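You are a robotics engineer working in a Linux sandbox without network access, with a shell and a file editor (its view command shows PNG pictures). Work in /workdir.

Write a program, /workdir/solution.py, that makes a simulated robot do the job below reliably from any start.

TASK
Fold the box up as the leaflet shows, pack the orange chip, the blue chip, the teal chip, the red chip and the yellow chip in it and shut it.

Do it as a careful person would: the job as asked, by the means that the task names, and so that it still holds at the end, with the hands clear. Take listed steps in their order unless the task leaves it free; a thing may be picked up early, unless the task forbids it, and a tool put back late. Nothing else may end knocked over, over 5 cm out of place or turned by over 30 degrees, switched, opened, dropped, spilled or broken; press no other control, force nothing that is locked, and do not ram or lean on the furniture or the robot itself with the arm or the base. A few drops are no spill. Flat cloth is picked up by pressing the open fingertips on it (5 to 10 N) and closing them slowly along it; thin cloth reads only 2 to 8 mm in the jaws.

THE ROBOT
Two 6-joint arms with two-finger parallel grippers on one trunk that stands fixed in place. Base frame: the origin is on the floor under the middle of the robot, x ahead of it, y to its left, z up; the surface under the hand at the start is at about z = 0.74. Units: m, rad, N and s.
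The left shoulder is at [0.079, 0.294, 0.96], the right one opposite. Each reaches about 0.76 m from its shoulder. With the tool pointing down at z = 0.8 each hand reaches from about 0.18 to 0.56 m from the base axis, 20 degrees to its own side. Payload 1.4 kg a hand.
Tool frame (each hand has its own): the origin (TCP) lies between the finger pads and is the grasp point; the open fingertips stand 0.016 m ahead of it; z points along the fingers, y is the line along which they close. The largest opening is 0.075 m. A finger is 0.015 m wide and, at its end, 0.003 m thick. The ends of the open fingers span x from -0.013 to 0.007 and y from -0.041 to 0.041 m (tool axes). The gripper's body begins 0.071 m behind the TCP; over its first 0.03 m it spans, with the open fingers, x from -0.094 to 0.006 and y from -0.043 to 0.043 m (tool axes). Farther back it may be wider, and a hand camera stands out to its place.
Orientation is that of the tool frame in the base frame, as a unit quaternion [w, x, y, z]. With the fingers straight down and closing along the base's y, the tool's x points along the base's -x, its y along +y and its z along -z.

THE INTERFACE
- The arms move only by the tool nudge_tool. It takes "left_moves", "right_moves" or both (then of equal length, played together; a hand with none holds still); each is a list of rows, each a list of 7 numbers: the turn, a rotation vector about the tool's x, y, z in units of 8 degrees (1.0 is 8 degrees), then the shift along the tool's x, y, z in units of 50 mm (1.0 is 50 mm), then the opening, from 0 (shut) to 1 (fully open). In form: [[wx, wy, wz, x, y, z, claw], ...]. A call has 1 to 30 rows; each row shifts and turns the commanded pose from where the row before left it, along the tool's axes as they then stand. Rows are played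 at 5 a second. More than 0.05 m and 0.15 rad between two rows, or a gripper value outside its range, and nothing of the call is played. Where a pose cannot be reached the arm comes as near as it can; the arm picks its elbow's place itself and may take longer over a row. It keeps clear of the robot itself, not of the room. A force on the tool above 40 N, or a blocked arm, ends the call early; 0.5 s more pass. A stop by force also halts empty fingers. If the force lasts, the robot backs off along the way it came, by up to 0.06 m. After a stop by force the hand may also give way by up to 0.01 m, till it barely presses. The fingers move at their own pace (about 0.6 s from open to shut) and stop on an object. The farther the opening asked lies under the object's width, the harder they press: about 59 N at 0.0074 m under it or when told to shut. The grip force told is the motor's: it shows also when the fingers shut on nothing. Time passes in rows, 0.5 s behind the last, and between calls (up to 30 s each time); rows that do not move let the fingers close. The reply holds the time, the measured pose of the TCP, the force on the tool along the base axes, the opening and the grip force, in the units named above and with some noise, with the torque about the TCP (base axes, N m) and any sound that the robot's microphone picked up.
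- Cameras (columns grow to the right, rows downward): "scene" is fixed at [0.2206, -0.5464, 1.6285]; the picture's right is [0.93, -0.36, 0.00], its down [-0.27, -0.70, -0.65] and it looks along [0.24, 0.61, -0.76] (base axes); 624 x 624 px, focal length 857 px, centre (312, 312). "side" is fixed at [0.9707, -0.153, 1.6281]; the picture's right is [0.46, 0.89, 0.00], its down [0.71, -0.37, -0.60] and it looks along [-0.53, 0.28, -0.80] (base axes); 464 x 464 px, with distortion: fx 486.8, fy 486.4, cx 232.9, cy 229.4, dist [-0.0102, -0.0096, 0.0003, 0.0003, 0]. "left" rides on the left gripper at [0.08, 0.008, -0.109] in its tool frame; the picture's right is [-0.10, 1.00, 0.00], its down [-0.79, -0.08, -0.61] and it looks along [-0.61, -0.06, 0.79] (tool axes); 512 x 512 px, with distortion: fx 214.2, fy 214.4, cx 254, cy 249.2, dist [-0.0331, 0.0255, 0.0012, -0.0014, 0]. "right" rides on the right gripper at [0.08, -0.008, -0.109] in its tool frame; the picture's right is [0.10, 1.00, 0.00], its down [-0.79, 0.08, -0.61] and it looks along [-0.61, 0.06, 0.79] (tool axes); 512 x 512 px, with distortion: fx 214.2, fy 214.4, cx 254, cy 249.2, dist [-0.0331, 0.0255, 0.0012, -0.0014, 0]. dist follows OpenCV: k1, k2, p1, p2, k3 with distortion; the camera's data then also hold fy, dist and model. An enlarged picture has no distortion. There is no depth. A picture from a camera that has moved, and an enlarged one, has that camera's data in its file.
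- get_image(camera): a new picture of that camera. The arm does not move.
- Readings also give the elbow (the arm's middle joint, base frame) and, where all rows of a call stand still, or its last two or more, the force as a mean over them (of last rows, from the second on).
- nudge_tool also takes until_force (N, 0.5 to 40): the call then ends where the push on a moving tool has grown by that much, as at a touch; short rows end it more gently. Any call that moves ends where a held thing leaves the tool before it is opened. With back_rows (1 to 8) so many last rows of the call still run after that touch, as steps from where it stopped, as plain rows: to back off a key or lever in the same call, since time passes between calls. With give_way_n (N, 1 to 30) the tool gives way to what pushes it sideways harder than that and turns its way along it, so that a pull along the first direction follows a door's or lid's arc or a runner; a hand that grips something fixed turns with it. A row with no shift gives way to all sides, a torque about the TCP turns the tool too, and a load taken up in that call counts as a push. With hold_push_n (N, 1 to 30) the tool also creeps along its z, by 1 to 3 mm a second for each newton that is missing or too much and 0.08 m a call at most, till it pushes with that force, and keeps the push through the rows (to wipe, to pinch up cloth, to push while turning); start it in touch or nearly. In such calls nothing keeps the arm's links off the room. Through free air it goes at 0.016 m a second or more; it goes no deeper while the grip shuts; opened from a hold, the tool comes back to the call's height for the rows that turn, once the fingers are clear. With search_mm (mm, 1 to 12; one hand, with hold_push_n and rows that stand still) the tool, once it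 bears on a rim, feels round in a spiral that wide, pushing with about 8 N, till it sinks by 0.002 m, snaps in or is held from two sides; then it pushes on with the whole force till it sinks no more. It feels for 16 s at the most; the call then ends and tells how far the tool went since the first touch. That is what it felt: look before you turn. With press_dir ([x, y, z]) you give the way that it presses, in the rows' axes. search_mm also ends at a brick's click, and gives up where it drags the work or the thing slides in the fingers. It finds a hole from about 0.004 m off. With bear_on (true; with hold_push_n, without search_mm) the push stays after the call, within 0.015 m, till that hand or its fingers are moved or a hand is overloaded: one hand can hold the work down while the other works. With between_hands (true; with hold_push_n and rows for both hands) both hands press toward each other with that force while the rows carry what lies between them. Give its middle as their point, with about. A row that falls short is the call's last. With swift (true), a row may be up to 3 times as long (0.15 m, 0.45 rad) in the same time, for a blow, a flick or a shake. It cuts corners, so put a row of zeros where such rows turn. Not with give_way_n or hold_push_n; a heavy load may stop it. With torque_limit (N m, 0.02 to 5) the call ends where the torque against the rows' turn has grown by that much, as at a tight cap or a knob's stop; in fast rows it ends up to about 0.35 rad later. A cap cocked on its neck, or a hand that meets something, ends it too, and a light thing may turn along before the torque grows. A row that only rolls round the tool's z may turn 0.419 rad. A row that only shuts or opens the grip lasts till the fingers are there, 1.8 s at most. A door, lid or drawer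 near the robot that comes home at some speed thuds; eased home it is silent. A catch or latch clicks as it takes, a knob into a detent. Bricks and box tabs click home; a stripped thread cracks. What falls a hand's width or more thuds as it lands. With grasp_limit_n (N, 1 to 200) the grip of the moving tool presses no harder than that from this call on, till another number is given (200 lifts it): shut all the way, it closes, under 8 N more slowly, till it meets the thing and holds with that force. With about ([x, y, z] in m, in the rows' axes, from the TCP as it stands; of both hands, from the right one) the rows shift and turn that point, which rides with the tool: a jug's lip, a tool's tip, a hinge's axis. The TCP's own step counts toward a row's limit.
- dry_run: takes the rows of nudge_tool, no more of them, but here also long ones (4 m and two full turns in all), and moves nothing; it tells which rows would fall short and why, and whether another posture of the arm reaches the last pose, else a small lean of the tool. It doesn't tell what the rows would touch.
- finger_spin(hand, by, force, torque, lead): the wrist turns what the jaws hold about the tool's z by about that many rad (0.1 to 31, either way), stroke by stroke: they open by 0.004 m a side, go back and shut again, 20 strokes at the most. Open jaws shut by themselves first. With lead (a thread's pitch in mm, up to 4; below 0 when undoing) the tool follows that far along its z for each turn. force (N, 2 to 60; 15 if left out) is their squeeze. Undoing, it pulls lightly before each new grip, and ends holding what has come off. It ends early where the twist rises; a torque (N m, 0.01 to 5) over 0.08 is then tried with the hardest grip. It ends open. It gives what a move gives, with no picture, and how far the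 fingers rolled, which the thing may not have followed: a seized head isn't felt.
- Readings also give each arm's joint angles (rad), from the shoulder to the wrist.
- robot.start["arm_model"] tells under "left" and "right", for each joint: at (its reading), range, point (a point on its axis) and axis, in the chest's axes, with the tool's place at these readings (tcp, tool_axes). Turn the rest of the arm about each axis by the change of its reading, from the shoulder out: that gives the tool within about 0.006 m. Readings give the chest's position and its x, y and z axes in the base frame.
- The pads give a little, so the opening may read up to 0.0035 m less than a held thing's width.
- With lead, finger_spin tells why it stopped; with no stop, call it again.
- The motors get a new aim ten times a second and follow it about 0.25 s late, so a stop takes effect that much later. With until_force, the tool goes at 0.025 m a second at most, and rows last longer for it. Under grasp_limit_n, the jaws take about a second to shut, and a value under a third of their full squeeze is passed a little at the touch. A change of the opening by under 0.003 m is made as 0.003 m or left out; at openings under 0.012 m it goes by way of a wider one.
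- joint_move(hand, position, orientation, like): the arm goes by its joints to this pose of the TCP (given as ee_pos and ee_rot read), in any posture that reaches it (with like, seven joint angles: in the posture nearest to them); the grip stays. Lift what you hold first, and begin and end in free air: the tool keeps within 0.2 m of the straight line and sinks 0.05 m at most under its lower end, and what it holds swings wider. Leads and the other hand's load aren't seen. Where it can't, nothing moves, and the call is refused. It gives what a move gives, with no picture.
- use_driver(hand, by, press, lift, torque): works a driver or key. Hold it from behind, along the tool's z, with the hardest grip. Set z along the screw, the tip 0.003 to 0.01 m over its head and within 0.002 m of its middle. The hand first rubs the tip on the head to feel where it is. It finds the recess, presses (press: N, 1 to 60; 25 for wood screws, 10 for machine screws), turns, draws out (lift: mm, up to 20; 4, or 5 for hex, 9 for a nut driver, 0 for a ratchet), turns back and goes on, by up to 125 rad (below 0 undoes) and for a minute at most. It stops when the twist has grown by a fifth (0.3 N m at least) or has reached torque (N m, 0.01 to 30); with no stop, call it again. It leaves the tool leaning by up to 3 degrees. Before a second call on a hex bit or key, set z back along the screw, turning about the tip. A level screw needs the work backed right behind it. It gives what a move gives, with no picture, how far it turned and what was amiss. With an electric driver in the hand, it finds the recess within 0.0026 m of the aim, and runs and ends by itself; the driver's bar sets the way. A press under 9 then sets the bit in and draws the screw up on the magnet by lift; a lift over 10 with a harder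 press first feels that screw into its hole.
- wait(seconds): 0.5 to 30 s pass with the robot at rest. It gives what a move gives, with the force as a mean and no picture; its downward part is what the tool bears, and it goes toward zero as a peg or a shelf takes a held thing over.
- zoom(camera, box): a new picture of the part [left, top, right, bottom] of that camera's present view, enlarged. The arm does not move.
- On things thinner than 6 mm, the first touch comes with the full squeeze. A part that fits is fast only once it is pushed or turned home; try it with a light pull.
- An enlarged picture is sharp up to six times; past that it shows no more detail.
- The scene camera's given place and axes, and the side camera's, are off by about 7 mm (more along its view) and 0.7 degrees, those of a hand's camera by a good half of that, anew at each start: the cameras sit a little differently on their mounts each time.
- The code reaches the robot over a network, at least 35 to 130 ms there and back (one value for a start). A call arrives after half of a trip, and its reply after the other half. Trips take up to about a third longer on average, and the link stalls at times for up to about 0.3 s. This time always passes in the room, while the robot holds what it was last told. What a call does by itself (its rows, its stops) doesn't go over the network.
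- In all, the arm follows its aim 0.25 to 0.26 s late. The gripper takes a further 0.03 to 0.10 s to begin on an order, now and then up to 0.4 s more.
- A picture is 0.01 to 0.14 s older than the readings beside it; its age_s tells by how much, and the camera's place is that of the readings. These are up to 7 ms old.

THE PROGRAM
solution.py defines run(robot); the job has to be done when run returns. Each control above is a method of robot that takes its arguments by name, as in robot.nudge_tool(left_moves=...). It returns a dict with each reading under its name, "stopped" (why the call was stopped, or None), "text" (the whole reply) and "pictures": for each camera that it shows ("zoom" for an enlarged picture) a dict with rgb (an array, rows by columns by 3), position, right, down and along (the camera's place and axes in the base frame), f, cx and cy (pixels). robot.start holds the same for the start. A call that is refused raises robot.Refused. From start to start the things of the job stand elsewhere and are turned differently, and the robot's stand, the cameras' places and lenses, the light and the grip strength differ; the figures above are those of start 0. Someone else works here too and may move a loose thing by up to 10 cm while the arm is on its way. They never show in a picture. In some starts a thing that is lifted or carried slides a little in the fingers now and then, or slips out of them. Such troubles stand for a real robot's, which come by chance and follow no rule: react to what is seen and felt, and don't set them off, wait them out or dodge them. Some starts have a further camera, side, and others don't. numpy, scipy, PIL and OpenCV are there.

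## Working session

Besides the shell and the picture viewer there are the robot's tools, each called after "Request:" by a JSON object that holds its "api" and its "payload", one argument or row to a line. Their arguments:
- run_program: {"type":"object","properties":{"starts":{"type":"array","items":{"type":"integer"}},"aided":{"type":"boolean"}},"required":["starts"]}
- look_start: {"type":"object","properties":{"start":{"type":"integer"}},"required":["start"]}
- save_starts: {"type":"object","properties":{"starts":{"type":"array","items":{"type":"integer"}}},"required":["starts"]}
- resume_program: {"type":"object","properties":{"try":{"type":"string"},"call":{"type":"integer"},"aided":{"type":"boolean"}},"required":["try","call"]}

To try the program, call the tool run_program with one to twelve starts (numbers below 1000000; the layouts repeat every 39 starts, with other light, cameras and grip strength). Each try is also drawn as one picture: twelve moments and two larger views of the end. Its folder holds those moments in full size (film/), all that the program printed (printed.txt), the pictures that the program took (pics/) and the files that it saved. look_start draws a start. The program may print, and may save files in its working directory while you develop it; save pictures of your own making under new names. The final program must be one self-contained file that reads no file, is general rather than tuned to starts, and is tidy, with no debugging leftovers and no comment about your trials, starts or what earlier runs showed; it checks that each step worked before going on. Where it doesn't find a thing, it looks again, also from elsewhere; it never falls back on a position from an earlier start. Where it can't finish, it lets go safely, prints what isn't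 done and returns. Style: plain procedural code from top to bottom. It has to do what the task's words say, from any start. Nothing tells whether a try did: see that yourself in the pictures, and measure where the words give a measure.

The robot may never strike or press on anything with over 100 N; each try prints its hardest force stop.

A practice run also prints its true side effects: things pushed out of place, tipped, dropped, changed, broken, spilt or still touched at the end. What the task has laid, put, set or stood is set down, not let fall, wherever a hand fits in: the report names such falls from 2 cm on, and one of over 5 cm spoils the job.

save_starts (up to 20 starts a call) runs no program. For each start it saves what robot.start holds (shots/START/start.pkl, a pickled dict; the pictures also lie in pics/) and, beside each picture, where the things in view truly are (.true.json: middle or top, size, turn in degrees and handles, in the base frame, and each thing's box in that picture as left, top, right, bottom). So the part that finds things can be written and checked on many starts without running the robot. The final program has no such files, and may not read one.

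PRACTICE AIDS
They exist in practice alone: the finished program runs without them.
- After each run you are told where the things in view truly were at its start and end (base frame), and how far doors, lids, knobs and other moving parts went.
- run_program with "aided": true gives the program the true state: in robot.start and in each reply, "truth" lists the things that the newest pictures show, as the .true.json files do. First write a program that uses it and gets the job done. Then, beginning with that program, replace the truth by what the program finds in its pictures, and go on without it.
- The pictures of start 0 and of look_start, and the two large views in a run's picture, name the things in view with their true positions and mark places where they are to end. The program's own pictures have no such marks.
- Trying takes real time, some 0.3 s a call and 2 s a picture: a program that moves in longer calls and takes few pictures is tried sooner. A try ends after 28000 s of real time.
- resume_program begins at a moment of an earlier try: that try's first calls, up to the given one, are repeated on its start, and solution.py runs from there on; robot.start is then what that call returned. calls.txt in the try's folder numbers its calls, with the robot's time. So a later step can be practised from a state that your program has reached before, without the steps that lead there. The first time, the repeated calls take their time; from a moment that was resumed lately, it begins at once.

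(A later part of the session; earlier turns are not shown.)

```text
truly, parts that move: box front wall turns from 90 (shut) to 0 (open) degrees: -0 at the start, -0.1 to 90.6 on the way, 89.4 at the end; box wall top turns from 90 (shut) to 0 (open) degrees: -0 at the start, -0 to 122.7 on the way, 84.7 at the end; box left front ear turns from 90 (shut) to 0 (open) degrees: -0 at the start, -10.4 to 139.8 on the way, 89.6 at the end; box inner wall turns from 90 (shut) to 0 (open) degrees: 0 at the start, -1.4 to 107.7 on the way, 94.3 at the end; box left side turns from 90 (shut) to 0 (open) degrees: 0 at the start, 0 to 139.4 on the way, 89.7 at the end; box back wall turns from 90 (shut) to 0 (open) degrees: -0 at the start, -0.6 to 90.5 on the way, 87.6 at the end; box right front ear turns from 90 (shut) to 0 (open) degrees: -0 at the start, -12.2 to 142.1 on the way, 89.6 at the end; box right side turns from 90 (shut) to 0 (open) degrees: 0 at the start, 0 to 140.3 on the way, 88.9 at the end
The box is folded, packed and shut.

start 402: the program ran to its end; ended at 1695 s after 930 calls; force stops 1, the hardest at 40 N; side effects: none; picture: runs/134_start402/film.png
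truly, at the start (base frame, m): box middle [0.392, 0.09, 0.741], turned 3.0 degrees; orange chip middle [0.257, -0.189, 0.757], turned -89.0 degrees; box inside top [0.392, 0.092, 0.743], turned 3.0 degrees; blue chip middle [0.297, -0.281, 0.757], turned -94.0 degrees; teal chip middle [0.345, -0.193, 0.757], turned -92.0 degrees; red chip middle [0.385, -0.284, 0.757], turned -88.0 degrees; yellow chip middle [0.433, -0.196, 0.757], turned -95.0 degrees; chip board middle [0.343, -0.238, 0.744], turned -92.0 degrees; box left front ear middle [0.278, -0.011, 0.741], turned to -0.0 degrees (shut 90.0, open 0.0); box left side middle [0.273, 0.083, 0.741], turned to 0.0 degrees (shut 90.0, open 0.0); box front wall middle [0.397, -0.002, 0.741], turned to -0.0 degrees (shut 90.0, open 0.0); box left back ear middle [0.268, 0.174, 0.741], turned to 0.0 degrees (shut 90.0, open 0.0); box wall top middle [0.398, -0.028, 0.741], turned to -0.0 degrees (shut 90.0, open 0.0); box inner wall middle [0.4, -0.053, 0.741], turned to 0.0 degrees (shut 90.0, open 0.0); yellow cloth middle [0.461, -0.409, 0.757], its own corners [[0.449, -0.427, 0.754], [0.337, -0.405, 0.749], [0.501, -0.349, 0.741], [0.576, -0.455, 0.741]], 28% lying open; box back wall middle [0.386, 0.182, 0.741], turned to -0.0 degrees (shut 90.0, open 0.0)
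truly, at the end (base frame, m): box middle [0.368, 0.19, 0.741], turned -24.0 degrees; orange chip middle [0.329, 0.248, 0.751], turned -116.0 degrees; box inside top [0.368, 0.191, 0.743], turned -24.0 degrees; blue chip middle [0.437, 0.2, 0.751], turned -112.0 degrees; teal chip middle [0.382, 0.22, 0.751], turned -24.0 degrees; red chip middle [0.328, 0.182, 0.751], turned -23.0 degrees; yellow chip middle [0.39, 0.154, 0.751], turned -24.0 degrees; chip board middle [0.343, -0.238, 0.744], turned -92.0 degrees; yellow cloth middle [0.461, -0.409, 0.757], its own corners [[0.449, -0.427, 0.754], [0.337, -0.405, 0.749], [0.501, -0.349, 0.741], [0.576, -0.455, 0.741]], 28% lying open; box left back ear middle [0.329, 0.279, 0.764], turned to 89.4 degrees (shut 90.0, open 0.0); box back wall middle [0.396, 0.254, 0.764], turned to 87.3 degrees (shut 90.0, open 0.0); box left lid wing middle [0.285, 0.231, 0.768], turned to 88.1 degrees (shut 90.0, open 0.0); box left side middle [0.279, 0.229, 0.764], turned to 89.6 degrees (shut 90.0, open 0.0); box lid middle [0.37, 0.196, 0.785], turned to 94.4 degrees (shut 90.0, open 0.0); box right back ear middle [0.459, 0.221, 0.764], turned to 89.4 degrees (shut 90.0, open 0.0); box left front ear middle [0.279, 0.157, 0.764], turned to 89.6 degrees (shut 90.0, open 0.0)
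truly, parts that move: box left front ear turns from 90 (shut) to 0 (open) degrees: -0 at the start, -5.8 to 143.8 on the way, 89.6 at the end; box left side turns from 90 (shut) to 0 (open) degrees: 0 at the start, 0 to 137.2 on the way, 89.6 at the end; box front wall turns from 90 (shut) to 0 (open) degrees: -0 at the start, -0.1 to 90.5 on the way, 89.4 at the end; box left back ear turns from 90 (shut) to 0 (open) degrees: 0 at the start, -5.8 to 148.6 on the way, 89.4 at the end; box wall top turns from 90 (shut) to 0 (open) degrees: -0 at the start, -0 to 123.5 on the way, 83.3 at the end; box inner wall turns from 90 (shut) to 0 (open) degrees: 0 at the start, -1.3 to 110.7 on the way, 95.9 at the end; box back wall turns from 90 (shut) to 0 (open) degrees: -0 at the start, -0.5 to 90.6 on the way, 87.3 at the end; box lid turns from 90 (shut) to 0 (open) degrees: 0 at the start, -0.3 to 94.4 on the way, 94.4 at the end
The box is folded, packed and shut.

start 405: the program ran to its end; ended at 1906 s after 990 calls; force stops 0; side effects: none; picture: runs/134_start405/film.png
truly, at the start (base frame, m): box middle [0.363, 0.152, 0.741], turned -73.0 degrees; orange chip middle [0.393, -0.148, 0.757], turned -90.0 degrees; box inside top [0.365, 0.153, 0.743], turned -73.0 degrees; blue chip middle [0.432, -0.24, 0.757], turned -95.0 degrees; teal chip middle [0.48, -0.152, 0.757], turned -93.0 degrees; red chip middle [0.519, -0.245, 0.757], turned -89.0 degrees; yellow chip middle [0.568, -0.157, 0.757], turned -96.0 degrees; chip board middle [0.478, -0.197, 0.744], turned -93.0 degrees; box wall top middle [0.251, 0.118, 0.741], turned to -0.0 degrees (shut 90.0, open 0.0); box front wall middle [0.275, 0.126, 0.741], turned to -0.0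 degrees (shut 90.0, open 0.0); box inner wall middle [0.226, 0.111, 0.741], turned to 0.0 degrees (shut 90.0, open 0.0); box right front ear middle [0.307, 0.011, 0.741], turned to -0.0 degrees (shut 90.0, open 0.0); box right side middle [0.398, 0.038, 0.741], turned to 0.0 degrees (shut 90.0, open 0.0); box left front ear middle [0.239, 0.239, 0.741], turned to -0.0 degrees (shut 90.0, open 0.0); yellow cloth middle [0.511, -0.359, 0.757], its own corners [[0.499, -0.377, 0.754], [0.387, -0.355, 0.749], [0.551, -0.299, 0.741], [0.626, -0.405, 0.741]], 28% lying open; box left side middle [0.329, 0.266, 0.741], turned to 0.0 degrees (shut 90.0, open 0.0)
truly, at the end (base frame, m): box middle [0.383, 0.189, 0.741], turned -25.0 degrees; orange chip middle [0.346, 0.246, 0.751], turned -28.0 degrees; box inside top [0.384, 0.191, 0.743], turned -25.0 degrees; blue chip middle [0.453, 0.198, 0.751], turned -24.0 degrees; teal chip middle [0.402, 0.224, 0.751], turned -26.0 degrees; red chip middle [0.344, 0.188, 0.751], turned -24.0 degrees; yellow chip middle [0.405, 0.156, 0.751], turned -25.0 degrees; yellow cloth middle [0.511, -0.359, 0.757], its own corners [[0.499, -0.377, 0.754], [0.387, -0.355, 0.749], [0.551, -0.299, 0.741], [0.626, -0.405, 0.741]], 28% lying open; chip board middle [0.478, -0.197, 0.744], turned -93.0 degrees; box left back ear middle [0.347, 0.279, 0.764], turned to 89.4 degrees (shut 90.0, open 0.0); box back wall middle [0.413, 0.253, 0.764], turned to 87.3 degrees (shut 90.0, open 0.0); box left lid wing middle [0.301, 0.233, 0.767], turned to 88.3 degrees (shut 90.0, open 0.0); box left side middle [0.296, 0.23, 0.764], turned to 89.7 degrees (shut 90.0, open 0.0); box lid middle [0.386, 0.195, 0.784], turned to 95.2 degrees (shut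 90.0, open 0.0); box right back ear middle [0.475, 0.218, 0.764], turned to 89.4 degrees (shut 90.0, open 0.0); box left front ear middle [0.293, 0.158, 0.764], turned to 89.6 degrees (shut 90.0, open 0.0)
truly, parts that move: box wall top turns from 90 (shut) to 0 (open) degrees: -0 at the start, -0.1 to 138 on the way, 83 at the end; box front wall turns from 90 (shut) to 0 (open) degrees: -0 at the start, -0.2 to 90.6 on the way, 89.4 at the end; box inner wall turns from 90 (shut) to 0 (open) degrees: 0 at the start, -1.1 to 109.9 on the way, 96 at the end; box right front ear turns from 90 (shut) to 0 (open) degrees: -0 at the start, -16.8 to 137.9 on the way, 89.6 at the end; box right side turns from 90 (shut) to 0 (open) degrees: 0 at the start, 0 to 141.9 on the way, 89 at the end; box left front ear turns from 90 (shut) to 0 (open) degrees: -0 at the start, -2.5 to 141.9 on the way, 89.6 at the end; box left side turns from 90 (shut) to 0 (open) degrees: 0 at the start, 0 to 135.9 on the way, 89.7 at the end; box left back ear turns from 90 (shut) to 0 (open) degrees: 0 at the start, -2.5 to 142.8 on the way, 89.4 at the end
The box is folded, packed and shut.

start 407: the program ran to its end; ended at 1691 s after 907 calls; force stops 0; side effects: none; picture: runs/134_start407/film.png
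truly, at the start (base frame, m): box middle [0.369, 0.232, 0.741], turned -55.0 degrees; orange chip middle [0.374, -0.024, 0.757], turned -84.0 degrees; box inside top [0.37, 0.233, 0.743], turned -55.0 degrees; blue chip middle [0.423, -0.112, 0.757], turned -89.0 degrees; teal chip middle [0.462, -0.02, 0.757], turned -87.0 degrees; red chip middle [0.51, -0.108, 0.757], turned -83.0 degrees; yellow chip middle [0.55, -0.016, 0.757], turned -90.0 degrees; box front wall middle [0.293, 0.179, 0.741], turned to -0.0 degrees (shut 90.0, open 0.0); box wall top middle [0.272, 0.164, 0.741], turned to -0.0 degrees (shut 90.0, open 0.0); box inner wall middle [0.251, 0.15, 0.741], turned to -0.0 degrees (shut 90.0, open 0.0); box right front ear middle [0.36, 0.08, 0.741], turned to -0.0 degrees (shut 90.0, open 0.0); chip board middle [0.464, -0.065, 0.744], turned -87.0 degrees; box left front ear middle [0.223, 0.275, 0.741], turned to -0.0 degrees (shut 90.0, open 0.0); box right side middle [0.437, 0.134, 0.741], turned to 0.0 degrees (shut 90.0, open 0.0); box left side middle [0.3, 0.329, 0.741], turned to 0.0 degrees (shut 90.0, open 0.0); box back wall middle [0.444, 0.284, 0.741], turned to -0.0 degrees (shut 90.0, open 0.0)
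truly, at the end (base frame, m): box middle [0.371, 0.187, 0.741], turned -24.0 degrees; orange chip middle [0.335, 0.244, 0.751], turned -116.0 degrees; box inside top [0.372, 0.188, 0.743], turned -24.0 degrees; blue chip middle [0.443, 0.195, 0.751], turned -22.0 degrees; teal chip middle [0.389, 0.217, 0.751], turned -24.0 degrees; red chip middle [0.334, 0.181, 0.751], turned -24.0 degrees; yellow chip middle [0.397, 0.152, 0.751], turned -24.0 degrees; yellow cloth middle [0.561, -0.259, 0.757], its own corners [[0.549, -0.277, 0.754], [0.437, -0.255, 0.749], [0.601, -0.199, 0.741], [0.676, -0.305, 0.741]], 28% lying open; box left back ear middle [0.333, 0.276, 0.764], turned to 89.4 degrees (shut 90.0, open 0.0); blue work shorts middle [0.399, -0.569, 0.773], its own corners (two of the hem, then the upper outer ends) [[0.353, -0.559, 0.741], [0.362, -0.688, 0.741], [0.466, -0.687, 0.746], [0.492, -0.539, 0.742]], the middle of its top edge [0.419, -0.645, 0.741], 18% lying open; box back wall middle [0.4, 0.251, 0.764], turned to 87.3 degrees (shut 90.0, open 0.0); chip board middle [0.464, -0.065, 0.744], turned -87.0 degrees; box left lid wing middle [0.289, 0.229, 0.767], turned to 88.5 degrees (shut 90.0, open 0.0); box left side middle [0.283, 0.227, 0.764], turned to 89.7 degrees (shut 90.0, open 0.0); box lid middle [0.374, 0.193, 0.784], turned to 95.0 degrees (shut 90.0, open 0.0); box right back ear middle [0.463, 0.218, 0.764], turned to 89.4 degrees (shut 90.0, open 0.0)
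truly, parts that move: box front wall turns from 90 (shut) to 0 (open) degrees: -0 at the start, -0.2 to 90.6 on the way, 89.4 at the end; box wall top turns from 90 (shut) to 0 (open) degrees: -0 at the start, -0 to 130.1 on the way, 83.5 at the end; box inner wall turns from 90 (shut) to 0 (open) degrees: -0 at the start, -1.4 to 110.4 on the way, 95.6 at the end; box right front ear turns from 90 (shut) to 0 (open) degrees: -0 at the start, -9.9 to 138.6 on the way, 89.6 at the end; box left front ear turns from 90 (shut) to 0 (open) degrees: -0 at the start, -11 to 136.5 on the way, 89.6 at the end; box right side turns from 90 (shut) to 0 (open) degrees: 0 at the start, 0 to 139.2 on the way, 89.7 at the end; box left side turns from 90 (shut) to 0 (open) degrees: 0 at the start, 0 to 139.7 on the way, 89.7 at the end; box back wall turns from 90 (shut) to 0 (open) degrees: -0 at the start, -0.5 to 90.6 on the way, 87.3 at the end
The box is folded, packed and shut.

start 409: the program ran to its end; ended at 1792 s after 967 calls; force stops 5, the hardest at 40 N; side effects: none; picture: runs/134_start409/film.png
truly, at the start (base frame, m): box middle [0.475, 0.147, 0.741], turned -33.0 degrees; orange chip middle [0.368, -0.144, 0.757], turned -85.0 degrees; box inside top [0.476, 0.148, 0.743], turned -33.0 degrees; blue chip middle [0.415, -0.233, 0.757], turned -90.0 degrees; teal chip middle [0.456, -0.141, 0.757], turned -88.0 degrees; red chip middle [0.503, -0.23, 0.757], turned -84.0 degrees; yellow chip middle [0.544, -0.138, 0.757], turned -91.0 degrees; box left front ear middle [0.324, 0.133, 0.741], turned to -0.0 degrees (shut 90.0, open 0.0); box inner wall middle [0.397, 0.027, 0.741], turned to 0.0 degrees (shut 90.0, open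 0.0); box wall top middle [0.411, 0.048, 0.741], turned to -0.0 degrees (shut 90.0, open 0.0); box front wall middle [0.425, 0.07, 0.741], turned to -0.0 degrees (shut 90.0, open 0.0); box left side middle [0.375, 0.212, 0.741], turned to 0.0 degrees (shut 90.0, open 0.0); chip board middle [0.458, -0.186, 0.744], turned -88.0 degrees; box right front ear middle [0.523, 0.003, 0.741], turned to -0.0 degrees (shut 90.0, open 0.0); box left back ear middle [0.425, 0.288, 0.741], turned to 0.0 degrees (shut 90.0, open 0.0); box back wall middle [0.525, 0.224, 0.741], turned to -0.0 degrees (shut 90.0, open 0.0)
truly, at the end (base frame, m): box middle [0.375, 0.19, 0.741], turned -23.0 degrees; orange chip middle [0.335, 0.247, 0.751], turned -25.0 degrees; box inside top [0.375, 0.192, 0.743], turned -23.0 degrees; blue chip middle [0.444, 0.201, 0.751], turned -23.0 degrees; teal chip middle [0.388, 0.223, 0.751], turned -23.0 degrees; red chip middle [0.335, 0.183, 0.751], turned -24.0 degrees; yellow chip middle [0.397, 0.155, 0.751], turned -24.0 degrees; chip board middle [0.458, -0.186, 0.744], turned -88.0 degrees; yellow cloth middle [0.561, -0.359, 0.757], its own corners [[0.549, -0.377, 0.754], [0.437, -0.355, 0.749], [0.601, -0.299, 0.741], [0.676, -0.405, 0.741]], 28% lying open; box left back ear middle [0.335, 0.279, 0.764], turned to 89.4 degrees (shut 90.0, open 0.0); box back wall middle [0.402, 0.255, 0.764], turned to 87.2 degrees (shut 90.0, open 0.0); box left lid wing middle [0.291, 0.231, 0.769], turned to 88.2 degrees (shut 90.0, open 0.0); box left side middle [0.286, 0.229, 0.764], turned to 89.6 degrees (shut 90.0, open 0.0); box lid middle [0.377, 0.197, 0.785], turned to 93.6 degrees (shut 90.0, open 0.0); box right back ear middle [0.466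, 0.223, 0.764], turned to 89.4 degrees (shut 90.0, open 0.0); box left front ear middle [0.286, 0.157, 0.764], turned to 89.6 degrees (shut 90.0, open 0.0)
truly, parts that move: box left front ear turns from 90 (shut) to 0 (open) degrees: -0 at the start, -11.2 to 136.4 on the way, 89.6 at the end; box inner wall turns from 90 (shut) to 0 (open) degrees: 0 at the start, -1.1 to 108.6 on the way, 94.1 at the end; box wall top turns from 90 (shut) to 0 (open) degrees: -0 at the start, -0 to 125.2 on the way, 85 at the end; box front wall turns from 90 (shut) to 0 (open) degrees: -0 at the start, -0.3 to 90.6 on the way, 89.4 at the end; box left side turns from 90 (shut) to 0 (open) degrees: 0 at the start, 0 to 139.8 on the way, 89.6 at the end; box right front ear turns from 90 (shut) to 0 (open) degrees: -0 at the start, -21.8 to 138.8 on the way, 89.6 at the end; box left back ear turns from 90 (shut) to 0 (open) degrees: 0 at the start, -11.2 to 138.5 on the way, 89.4 at the end; box back wall turns from 90 (shut) to 0 (open) degrees: -0 at the start, -0.4 to 90.6 on the way, 87.2 at the end
The box is folded, packed and shut.

start 412: the program ran to its end; ended at 1966 s after 1004 calls; force stops 1, the hardest at 40 N; side effects: none; picture: runs/134_start412/film.png
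truly, at the start (base frame, m): box middle [0.437, 0.172, 0.741], turned -66.0 degrees; orange chip middle [0.663, -0.286, 0.757], turned 66.0 degrees; box inside top [0.438, 0.173, 0.743], turned -66.0 degrees; blue chip middle [0.664, -0.186, 0.757], turned 61.0 degrees; teal chip middle [0.585, -0.246, 0.757], turned 63.0 degrees; red chip middle [0.586, -0.146, 0.757], turned 67.0 degrees; yellow chip middle [0.506, -0.207, 0.757], turned 60.0 degrees; box inner wall middle [0.306, 0.114, 0.741], turned to 0.0 degrees (shut 90.0, open 0.0); box wall top middle [0.329, 0.124, 0.741], turned to -0.0 degrees (shut 90.0, open 0.0); box front wall middle [0.353, 0.135, 0.741], turned to -0.0 degrees (shut 90.0, open 0.0); box right front ear middle [0.399, 0.025, 0.741], turned to -0.0 degrees (shut 90.0, open 0.0); box left front ear middle [0.302, 0.242, 0.741], turned to -0.0 degrees (shut 90.0, open 0.0); box right side middle [0.485, 0.063, 0.741], turned to 0.0 degrees (shut 90.0, open 0.0); box left side middle [0.388, 0.281, 0.741], turned to 0.0 degrees (shut 90.0, open 0.0); chip board middle [0.605, -0.206, 0.744], turned 63.0 degrees; box back wall middle [0.52, 0.21, 0.741], turned to -0.0 degrees (shut 90.0, open 0.0)
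truly, at the end (base frame, m): box middle [0.362, 0.189, 0.741], turned -22.0 degrees; orange chip middle [0.323, 0.247, 0.751], turned 157.0 degrees; box inside top [0.363, 0.191, 0.743], turned -22.0 degrees; blue chip middle [0.431, 0.203, 0.751], turned 160.0 degrees; teal chip middle [0.375, 0.224, 0.751], turned 157.0 degrees; red chip middle [0.322, 0.184, 0.751], turned 68.0 degrees; yellow chip middle [0.385, 0.156, 0.751], turned 67.0 degrees; box left back ear middle [0.321, 0.277, 0.764], turned to 89.4 degrees (shut 90.0, open 0.0); chip board middle [0.605, -0.206, 0.744], turned 63.0 degrees; box back wall middle [0.388, 0.254, 0.764], turned to 87.3 degrees (shut 90.0, open 0.0); yellow cloth middle [0.611, -0.409, 0.757], its own corners [[0.599, -0.427, 0.754], [0.487, -0.405, 0.749], [0.651, -0.349, 0.741], [0.726, -0.455, 0.741]], 28% lying open; box left lid wing middle [0.278, 0.229, 0.767], turned to 87.7 degrees (shut 90.0, open 0.0); box left side middle [0.272, 0.226, 0.764], turned to 89.6 degrees (shut 90.0, open 0.0); box lid middle [0.365, 0.196, 0.784], turned to 94.9 degrees (shut 90.0, open 0.0); box right back ear middle [0.453, 0.224, 0.764], turned to 89.4 degrees (shut 90.0, open 0.0); box left front ear middle [0.274, 0.154, 0.764], turned to 89.6 degrees (shut 90.0, open 0.0)
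truly, parts that move: box inner wall turns from 90 (shut) to 0 (open) degrees: 0 at the start, -1.1 to 110.7 on the way, 93.9 at the end; box wall top turns from 90 (shut) to 0 (open) degrees: -0 at the start, -0 to 132.7 on the way, 85.2 at the end; box front wall turns from 90 (shut) to 0 (open) degrees: -0 at the start, -0.2 to 90.6 on the way, 89.4 at the end; box right front ear turns from 90 (shut) to 0 (open) degrees: -0 at the start, -15.5 to 138.9 on the way, 89.6 at the end; box left front ear turns from 90 (shut) to 0 (open) degrees: -0 at the start, -4.8 to 142.6 on the way, 89.6 at the end; box right side turns from 90 (shut) to 0 (open) degrees: 0 at the start, 0 to 141.5 on the way, 89.6 at the end; box left side turns from 90 (shut) to 0 (open) degrees: 0 at the start, 0 to 136.8 on the way, 89.6 at the end; box back wall turns from 90 (shut) to 0 (open) degrees: -0 at the start, -0.3 to 90.5 on the way, 87.3 at the end
The box is folded, packed and shut.

start 414: the program ran to its end; ended at 1855 s after 1010 calls; force stops 3, the hardest at 42 N; side effects: none; picture: runs/134_start414/film.png
truly, at the start (base frame, m): box middle [0.495, 0.149, 0.741], turned -34.0 degrees; orange chip middle [0.427, -0.115, 0.757], turned -93.0 degrees; box inside top [0.496, 0.15, 0.743], turned -34.0 degrees; blue chip middle [0.461, -0.209, 0.757], turned -98.0 degrees; teal chip middle [0.514, -0.124, 0.757], turned -96.0 degrees; red chip middle [0.549, -0.218, 0.757], turned -92.0 degrees; yellow chip middle [0.602, -0.133, 0.757], turned -99.0 degrees; box left front ear middle [0.344, 0.137, 0.741], turned to -0.0 degrees (shut 90.0, open 0.0); box inner wall middle [0.415, 0.03, 0.741], turned to 0.0 degrees (shut 90.0, open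 0.0); chip board middle [0.51, -0.169, 0.744], turned -96.0 degrees; box wall top middle [0.429, 0.051, 0.741], turned to -0.0 degrees (shut 90.0, open 0.0); box front wall middle [0.444, 0.073, 0.741], turned to -0.0 degrees (shut 90.0, open 0.0); box left side middle [0.396, 0.215, 0.741], turned to 0.0 degrees (shut 90.0, open 0.0); box right front ear middle [0.541, 0.004, 0.741], turned to -0.0 degrees (shut 90.0, open 0.0); box left back ear middle [0.447, 0.291, 0.741], turned to 0.0 degrees (shut 90.0, open 0.0); yellow cloth middle [0.611, -0.359, 0.757], its own corners [[0.599, -0.377, 0.754], [0.487, -0.355, 0.749], [0.651, -0.299, 0.741], [0.726, -0.405, 0.741]], 28% lying open
truly, at the end (base frame, m): box middle [0.38, 0.196, 0.741], turned -25.0 degrees; orange chip middle [0.343, 0.252, 0.751], turned -29.0 degrees; box inside top [0.381, 0.198, 0.743], turned -25.0 degrees; blue chip middle [0.452, 0.205, 0.751], turned -22.0 degrees; teal chip middle [0.396, 0.228, 0.751], turned -25.0 degrees; red chip middle [0.343, 0.191, 0.751], turned -25.0 degrees; yellow chip middle [0.405, 0.163, 0.751], turned -24.0 degrees; chip board middle [0.51, -0.169, 0.744], turned -96.0 degrees; box left back ear middle [0.343, 0.286, 0.764], turned to 89.4 degrees (shut 90.0, open 0.0); yellow cloth middle [0.611, -0.359, 0.757], its own corners [[0.599, -0.377, 0.754], [0.487, -0.355, 0.749], [0.651, -0.299, 0.741], [0.726, -0.405, 0.741]], 28% lying open; box back wall middle [0.41, 0.26, 0.764], turned to 87.3 degrees (shut 90.0, open 0.0); box left lid wing middle [0.298, 0.24, 0.767], turned to 88.2 degrees (shut 90.0, open 0.0); box left side middle [0.292, 0.237, 0.764], turned to 89.7 degrees (shut 90.0, open 0.0); box lid middle [0.383, 0.203, 0.784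], turned to 95.1 degrees (shut 90.0, open 0.0); box right back ear middle [0.472, 0.226, 0.764], turned to 89.4 degrees (shut 90.0, open 0.0); box left front ear middle [0.291, 0.165, 0.764], turned to 89.6 degrees (shut 90.0, open 0.0)
truly, parts that move: box left front ear turns from 90 (shut) to 0 (open) degrees: -0 at the start, -6.2 to 137.6 on the way, 89.6 at the end; box inner wall turns from 90 (shut) to 0 (open) degrees: 0 at the start, -1.2 to 109.9 on the way, 98.6 at the end; box wall top turns from 90 (shut) to 0 (open) degrees: -0 at the start, -0.1 to 120.2 on the way, 80.4 at the end; box front wall turns from 90 (shut) to 0 (open) degrees: -0 at the start, -0.2 to 90.7 on the way, 89.4 at the end; box left side turns from 90 (shut) to 0 (open) degrees: 0 at the start, 0 to 137.4 on the way, 89.7 at the end; box right front ear turns from 90 (shut) to 0 (open) degrees: -0 at the start, -6.4 to 139.1 on the way, 89.6 at the end; box left back ear turns from 90 (shut) to 0 (open) degrees: 0 at the start, -6.2 to 134.7 on the way, 89.4 at the end; box left lid wing turns from 90 (shut) to 0 (open) degrees: 0 at the start, 0 to 147.8 on the way, 88.2 at the end
The box is folded, packed and shut.

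start 418: the program ran to its end; ended at 1802 s after 951 calls; force stops 1, the hardest at 40 N; side effects: none; picture: runs/134_start418/film.png
truly, at the start (base frame, m): box middle [0.434, 0.243, 0.741], turned 124.0 degrees; orange chip middle [0.313, -0.092, 0.757], turned -87.0 degrees; box inside top [0.433, 0.242, 0.743], turned 124.0 degrees; blue chip middle [0.357, -0.182, 0.757], turned -92.0 degrees; teal chip middle [0.401, -0.092, 0.757], turned -90.0 degrees; red chip middle [0.445, -0.183, 0.757], turned -86.0 degrees; yellow chip middle [0.489, -0.093, 0.757], turned -93.0 degrees; box lid middle [0.286, 0.145, 0.741], turned to 0.0 degrees (shut 90.0, open 0.0); chip board middle [0.401, -0.137, 0.744], turned -90.0 degrees; box left lid wing middle [0.344, 0.053, 0.741], turned to 0.0 degrees (shut 90.0, open 0.0); box back wall middle [0.358, 0.193, 0.741], turned to -0.0 degrees (shut 90.0, open 0.0); box lid flap middle [0.217, 0.1, 0.741], turned to 0.0 degrees (shut 90.0, open 0.0); box left back ear middle [0.424, 0.094, 0.741], turned to 0.0 degrees (shut 90.0, open 0.0); box right lid wing middle [0.223, 0.234, 0.741], turned to 0.0 degrees (shut 90.0, open 0.0); box right back ear middle [0.293, 0.292, 0.741], turned to 0.0 degrees (shut 90.0, open 0.0); box left side middle [0.5, 0.144, 0.741], turned to 0.0 degrees (shut 90.0, open 0.0)
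truly, at the end (base frame, m): box middle [0.383, 0.186, 0.741], turned -25.0 degrees; orange chip middle [0.347, 0.243, 0.751], turned -117.0 degrees; box inside top [0.384, 0.188, 0.743], turned -25.0 degrees; blue chip middle [0.453, 0.19, 0.751], turned -25.0 degrees; teal chip middle [0.398, 0.213, 0.751], turned -25.0 degrees; red chip middle [0.342, 0.174, 0.751], turned -26.0 degrees; yellow chip middle [0.406, 0.146, 0.751], turned -25.0 degrees; yellow cloth middle [0.511, -0.309, 0.757], its own corners [[0.499, -0.327, 0.754], [0.387, -0.305, 0.749], [0.551, -0.249, 0.741], [0.626, -0.355, 0.741]], 28% lying open; chip board middle [0.401, -0.137, 0.744], turned -90.0 degrees; box left back ear middle [0.346, 0.276, 0.764], turned to 89.4 degrees (shut 90.0, open 0.0); box back wall middle [0.413, 0.25, 0.764], turned to 87.3 degrees (shut 90.0, open 0.0); box left lid wing middle [0.301, 0.23, 0.767], turned to 87.6 degrees (shut 90.0, open 0.0); box left side middle [0.295, 0.227, 0.764], turned to 89.7 degrees (shut 90.0, open 0.0); box lid middle [0.386, 0.193, 0.784], turned to 95.1 degrees (shut 90.0, open 0.0); blue work shorts middle [0.349, -0.619, 0.773], its own corners (two of the hem, then the upper outer ends) [[0.303, -0.609, 0.741], [0.312, -0.738, 0.741], [0.416, -0.737, 0.746], [0.442, -0.589, 0.742]], the middle of its top edge [0.369, -0.695, 0.741], 18% lying open; box right back ear middle [0.476, 0.217, 0.764], turned to 89.4 degrees (shut 90.0, open 0.0)
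truly, parts that move: box lid turns from 90 (shut) to 0 (open) degrees: 0 at the start, -0.5 to 95.1 on the way, 95.1 at the end; box left lid wing turns from 90 (shut) to 0 (open) degrees: 0 at the start, 0 to 152.5 on the way, 87.6 at the end; box back wall turns from 90 (shut) to 0 (open) degrees: -0 at the start, -1.4 to 90.6 on the way, 87.3 at the end; box lid flap turns from 90 (shut) to 0 (open) degrees: 0 at the start, 0 to 109.2 on the way, 84.5 at the end; box left back ear turns from 90 (shut) to 0 (open) degrees: 0 at the start, -3.1 to 140.8 on the way, 89.4 at the end; box right lid wing turns from 90 (shut) to 0 (open) degrees: 0 at the start, 0 to 154.5 on the way, 91.5 at the end; box right back ear turns from 90 (shut) to 0 (open) degrees: 0 at the start, -13 to 143.1 on the way, 89.4 at the end; box left side turns from 90 (shut) to 0 (open) degrees: 0 at the start, 0 to 136.3 on the way, 89.7 at the end
The box is folded, packed and shut.

start 421: the program ran to its end; ended at 1753 s after 937 calls; force stops 3, the hardest at 40 N; side effects: none; picture: runs/134_start421/film.png
truly, at the start (base frame, m): box middle [0.413, 0.164, 0.741], turned -29.0 degrees; orange chip middle [0.346, -0.088, 0.757], turned -72.0 degrees; box inside top [0.413, 0.165, 0.743], turned -29.0 degrees; blue chip middle [0.411, -0.164, 0.757], turned -77.0 degrees; teal chip middle [0.431, -0.066, 0.757], turned -75.0 degrees; red chip middle [0.496, -0.142, 0.757], turned -71.0 degrees; yellow chip middle [0.516, -0.044, 0.757], turned -78.0 degrees; box left side middle [0.308, 0.222, 0.741], turned to 0.0 degrees (shut 90.0, open 0.0); box front wall middle [0.368, 0.084, 0.741], turned to -0.0 degrees (shut 90.0, open 0.0); box left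 front ear middle [0.263, 0.139, 0.741], turned to -0.0 degrees (shut 90.0, open 0.0); box wall top middle [0.355, 0.061, 0.741], turned to -0.0 degrees (shut 90.0, open 0.0); box back wall middle [0.457, 0.244, 0.741], turned to -0.0 degrees (shut 90.0, open 0.0); box inner wall middle [0.343, 0.039, 0.741], turned to 0.0 degrees (shut 90.0, open 0.0); box left back ear middle [0.353, 0.301, 0.741], turned to 0.0 degrees (shut 90.0, open 0.0); chip board middle [0.442, -0.109, 0.744], turned -75.0 degrees; box right side middle [0.517, 0.106, 0.741], turned to 0.0 degrees (shut 90.0, open 0.0)
truly, at the end (base frame, m): box middle [0.376, 0.193, 0.741], turned -26.0 degrees; orange chip middle [0.338, 0.248, 0.751], turned -25.0 degrees; box inside top [0.377, 0.194, 0.743], turned -26.0 degrees; blue chip middle [0.446, 0.2, 0.751], turned -23.0 degrees; teal chip middle [0.393, 0.226, 0.751], turned -26.0 degrees; red chip middle [0.337, 0.186, 0.751], turned -26.0 degrees; yellow chip middle [0.399, 0.158, 0.751], turned -26.0 degrees; chip board middle [0.442, -0.109, 0.744], turned -75.0 degrees; box left back ear middle [0.341, 0.283, 0.764], turned to 89.5 degrees (shut 90.0, open 0.0); yellow cloth middle [0.611, -0.309, 0.757], its own corners [[0.599, -0.327, 0.754], [0.487, -0.305, 0.749], [0.651, -0.249, 0.741], [0.726, -0.355, 0.741]], 28% lying open; box back wall middle [0.407, 0.255, 0.764], turned to 87.4 degrees (shut 90.0, open 0.0); box left lid wing middle [0.295, 0.238, 0.766], turned to 87.6 degrees (shut 90.0, open 0.0); box left side middle [0.289, 0.235, 0.764], turned to 89.7 degrees (shut 90.0, open 0.0); box lid middle [0.379, 0.199, 0.783], turned to 95.5 degrees (shut 90.0, open 0.0); box right back ear middle [0.469, 0.22, 0.764],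 turned to 89.4 degrees (shut 90.0, open 0.0); blue work shorts middle [0.449, -0.619, 0.773], its own corners (two of the hem, then the upper outer ends) [[0.403, -0.609, 0.741], [0.412, -0.738, 0.741], [0.516, -0.737, 0.746], [0.542, -0.589, 0.742]], the middle of its top edge [0.469, -0.695, 0.741], 18% lying open
truly, parts that move: box left side turns from 90 (shut) to 0 (open) degrees: 0 at the start, 0 to 137.4 on the way, 89.7 at the end; box front wall turns from 90 (shut) to 0 (open) degrees: -0 at the start, -0.1 to 90.6 on the way, 89.4 at the end; box left front ear turns from 90 (shut) to 0 (open) degrees: -0 at the start, -6.2 to 139.6 on the way, 89.6 at the end; box wall top turns from 90 (shut) to 0 (open) degrees: -0 at the start, -0 to 127.4 on the way, 82.3 at the end; box back wall turns from 90 (shut) to 0 (open) degrees: -0 at the start, -0.5 to 90.6 on the way, 87.4 at the end; box inner wall turns from 90 (shut) to 0 (open) degrees: 0 at the start, -1.1 to 109.1 on the way, 96.9 at the end; box left back ear turns from 90 (shut) to 0 (open) degrees: 0 at the start, -6.2 to 139.8 on the way, 89.5 at the end; box right side turns from 90 (shut) to 0 (open) degrees: 0 at the start, 0 to 141 on the way, 88.8 at the end
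The box is folded, packed and shut.

start 424: the program ran to its end; ended at 1668 s after 934 calls; force stops 2, the hardest at 40 N; side effects: none; picture: runs/134_start424/film.png
truly, at the start (base frame, m): box middle [0.461, 0.201, 0.741], turned -16.0 degrees; orange chip middle [0.278, -0.008, 0.757], turned -92.0 degrees; box inside top [0.461, 0.203, 0.743], turned -16.0 degrees; blue chip middle [0.313, -0.102, 0.757], turned -98.0 degrees; teal chip middle [0.365, -0.016, 0.757], turned -95.0 degrees; red chip middle [0.4, -0.11, 0.757], turned -91.0 degrees; yellow chip middle [0.453, -0.025, 0.757], turned -99.0 degrees; box left side middle [0.346, 0.234, 0.741], turned to 0.0 degrees (shut 90.0, open 0.0); chip board middle [0.361, -0.061, 0.744], turned -96.0 degrees; box left front ear middle [0.32, 0.144, 0.741], turned to -0.0 degrees (shut 90.0, open 0.0); box left back ear middle [0.372, 0.322, 0.741], turned to 0.0 degrees (shut 90.0, open 0.0); box front wall middle [0.435, 0.113, 0.741], turned to -0.0 degrees (shut 90.0, open 0.0); box wall top middle [0.428, 0.088, 0.741], turned to -0.0 degrees (shut 90.0, open 0.0); box inner wall middle [0.421, 0.064, 0.741], turned to 0.0 degrees (shut 90.0, open 0.0); box back wall middle [0.486, 0.289, 0.741], turned to -0.0 degrees (shut 90.0, open 0.0); box left lid wing middle [0.406, 0.405, 0.741], turned to 0.0 degrees (shut 90.0, open 0.0)
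truly, at the end (base frame, m): box middle [0.367, 0.194, 0.741], turned -24.0 degrees; orange chip middle [0.325, 0.247, 0.751], turned -116.0 degrees; box inside top [0.367, 0.195, 0.743], turned -24.0 degrees; blue chip middle [0.435, 0.204, 0.751], turned -113.0 degrees; teal chip middle [0.382, 0.226, 0.751], turned -114.0 degrees; red chip middle [0.327, 0.184, 0.751], turned -25.0 degrees; yellow chip middle [0.389, 0.158, 0.751], turned -115.0 degrees; yellow cloth middle [0.561, -0.259, 0.757], its own corners [[0.549, -0.277, 0.754], [0.437, -0.255, 0.749], [0.601, -0.199, 0.741], [0.676, -0.305, 0.741]], 28% lying open; box left back ear middle [0.329, 0.283, 0.764], turned to 90.1 degrees (shut 90.0, open 0.0); chip board middle [0.361, -0.061, 0.744], turned -96.0 degrees; box back wall middle [0.396, 0.257, 0.764], turned to 87.9 degrees (shut 90.0, open 0.0); blue work shorts middle [0.399, -0.569, 0.773], its own corners (two of the hem, then the upper outer ends) [[0.353, -0.559, 0.741], [0.362, -0.688, 0.741], [0.466, -0.687, 0.746], [0.492, -0.539, 0.742]], the middle of its top edge [0.419, -0.645, 0.741], 18% lying open; box left lid wing middle [0.284, 0.236, 0.766], turned to 87.6 degrees (shut 90.0, open 0.0); box left side middle [0.279, 0.234, 0.764], turned to 89.7 degrees (shut 90.0, open 0.0); box lid middle [0.369, 0.2, 0.783], turned to 95.1 degrees (shut 90.0, open 0.0); box right back ear middle [0.459, 0.224, 0.764], turned to 90.1 degrees (shut 90.0, open 0.0)
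truly, parts that move: box left side turns from 90 (shut) to 0 (open) degrees: 0 at the start, 0 to 139.8 on the way, 89.7 at the end; box left front ear turns from 90 (shut) to 0 (open) degrees: -0 at the start, -11.2 to 139 on the way, 89.6 at the end; box left back ear turns from 90 (shut) to 0 (open) degrees: 0 at the start, -11.2 to 139.4 on the way, 90.1 at the end; box front wall turns from 90 (shut) to 0 (open) degrees: -0 at the start, -0.4 to 90.6 on the way, 89.4 at the end; box wall top turns from 90 (shut) to 0 (open) degrees: -0 at the start, -0 to 119 on the way, 82.2 at the end; box inner wall turns from 90 (shut) to 0 (open) degrees: 0 at the start, -1.5 to 108.6 on the way, 96.8 at the end; box back wall turns from 90 (shut) to 0 (open) degrees: -0 at the start, -0.6 to 90.6 on the way, 87.9 at the end; box left lid wing turns from 90 (shut) to 0 (open) degrees: 0 at the start, 0 to 152 on the way, 87.6 at the end
The box is folded, packed and shut.
```

```bash
cd /workdir; python3 - <<'E'
import cv2,glob,numpy as np
S=[393,396,400,402,405,407,409,412,414,418,421,424]
num=lambda p:int(p.split('/')[-1].split('_')[0])
ims=[];rows=[]
for s in S:
    P=sorted(glob.glob(f'runs/134_start{s}/pics/*.png'),key=num)
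    im=cv2.resize(cv2.imread(P[-1]),(340,340),interpolation=cv2.INTER_AREA); cv2.putText(im,str(s),(8,26),0,.9,(0,0,255),2); ims.append(im)
    row=[cv2.resize(cv2.imread(p),(116,116),interpolation=cv2.INTER_AREA) for p in P[-17:]]; cv2.putText(row[0],str(s),(4,20),0,.7,(0,0,255),2); rows.append(np.hstack(row))
cv2.imwrite('/tmp/m.png',np.vstack([np.hstack(ims[i:i+4]) for i in range(0,12,4)])); cv2.imwrite('/tmp/m2.png',np.vstack(rows))
E
cmp solution.py runs/134_start424/solution.py && echo "same as the file that ran"; grep -nE "open\(|pickle|imwrite|truth|import " solution.py; grep -n "print(" solution.py | cut -c1-160; grep -nE "^\s*#" solution.py | cut -c1-170
```

```text
same as the file that ran
6:import math
7:import re
9:import cv2
10:import numpy as np
11:from scipy.ndimage import maximum_filter
12:from scipy.optimize import least_squares
13:from scipy.spatial.transform import Rotation
1804:            print(f"Stopped: {trouble}. Not done: {', '.join(name for name, *_ in steps[done:])}.")
1807:        print("The box is folded, packed and shut.")
31:# ---------------------------------------------------------------- geometry
103:# ---------------------------------------------------------------- the blank
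157:# ---------------------------------------------------------------- the arms
160:# The joints' ranges; the elbow is kept a little short of straight.
163:# An arm at the joint angles HOME, from its shoulder: a point on each axis with that axis, and the tool.
168:# Give per N m of each joint: of its motor, which the readings show, and of its gear, which they do not.
305:        # A stop sets the commands of both hands back to where the hands stand.
311:        # Card that slides between the fingers ends a call too, which matters only when something is carried.
405:# ---------------------------------------------------------------- cameras
472:# ---------------------------------------------------------------- seeing the box
476:# Where creases that hang on one another tend to end up.
557:    # The gripper is grey and shows below its fingertips.
731:        # A crease that was bent further seldom stands lower than before, and never stays far past square.
747:# ---------------------------------------------------------------- seeing the chips
889:# ---------------------------------------------------------------- calibrating and looking
1048:# ---------------------------------------------------------------- moving the box
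1134:        # A box that stays behind may have caught on the table's edge with a corner that hangs over it.
1152:# ---------------------------------------------------------------- folding one crease with one hand
1194:    # Near the shoulder the joints' friction swells the force reading, which leaves less room under its limit.
1218:        # Past upright the hand rolls on, so that the outer fingertip keeps a long lever on the panel.
1317:# ---------------------------------------------------------------- the front wall
1378:    # The touch tells more exactly than the cameras where the wall is.
1410:    # The tabs drag on the floor; rocking the shutting jaws walks them up to their slots.
1416:    # A push down drives the tabs into the slots, so that the wall stays when the jaws open.
1469:# ---------------------------------------------------------------- packing
1471:# Where the chips go on the box's floor, in their order: the back row first, then the front row.
1473:# How far each hand is tipped for a chip, in degrees, best first.
1589:# ---------------------------------------------------------------- shutting
1617:    # A lid that is bent already is pushed next to its crease, or its wings would come down on the ears.
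1673:        # The right hand may stand under the flap, so it backs out before it rises.
1694:# ---------------------------------------------------------------- the job
1696:# Where the box is put for each step, so that the hands reach it: x, y, its turn in degrees, and the room it needs in front.
1770:    # The flap is left short of square: its spring against the inner wall is what holds the lid shut.
```

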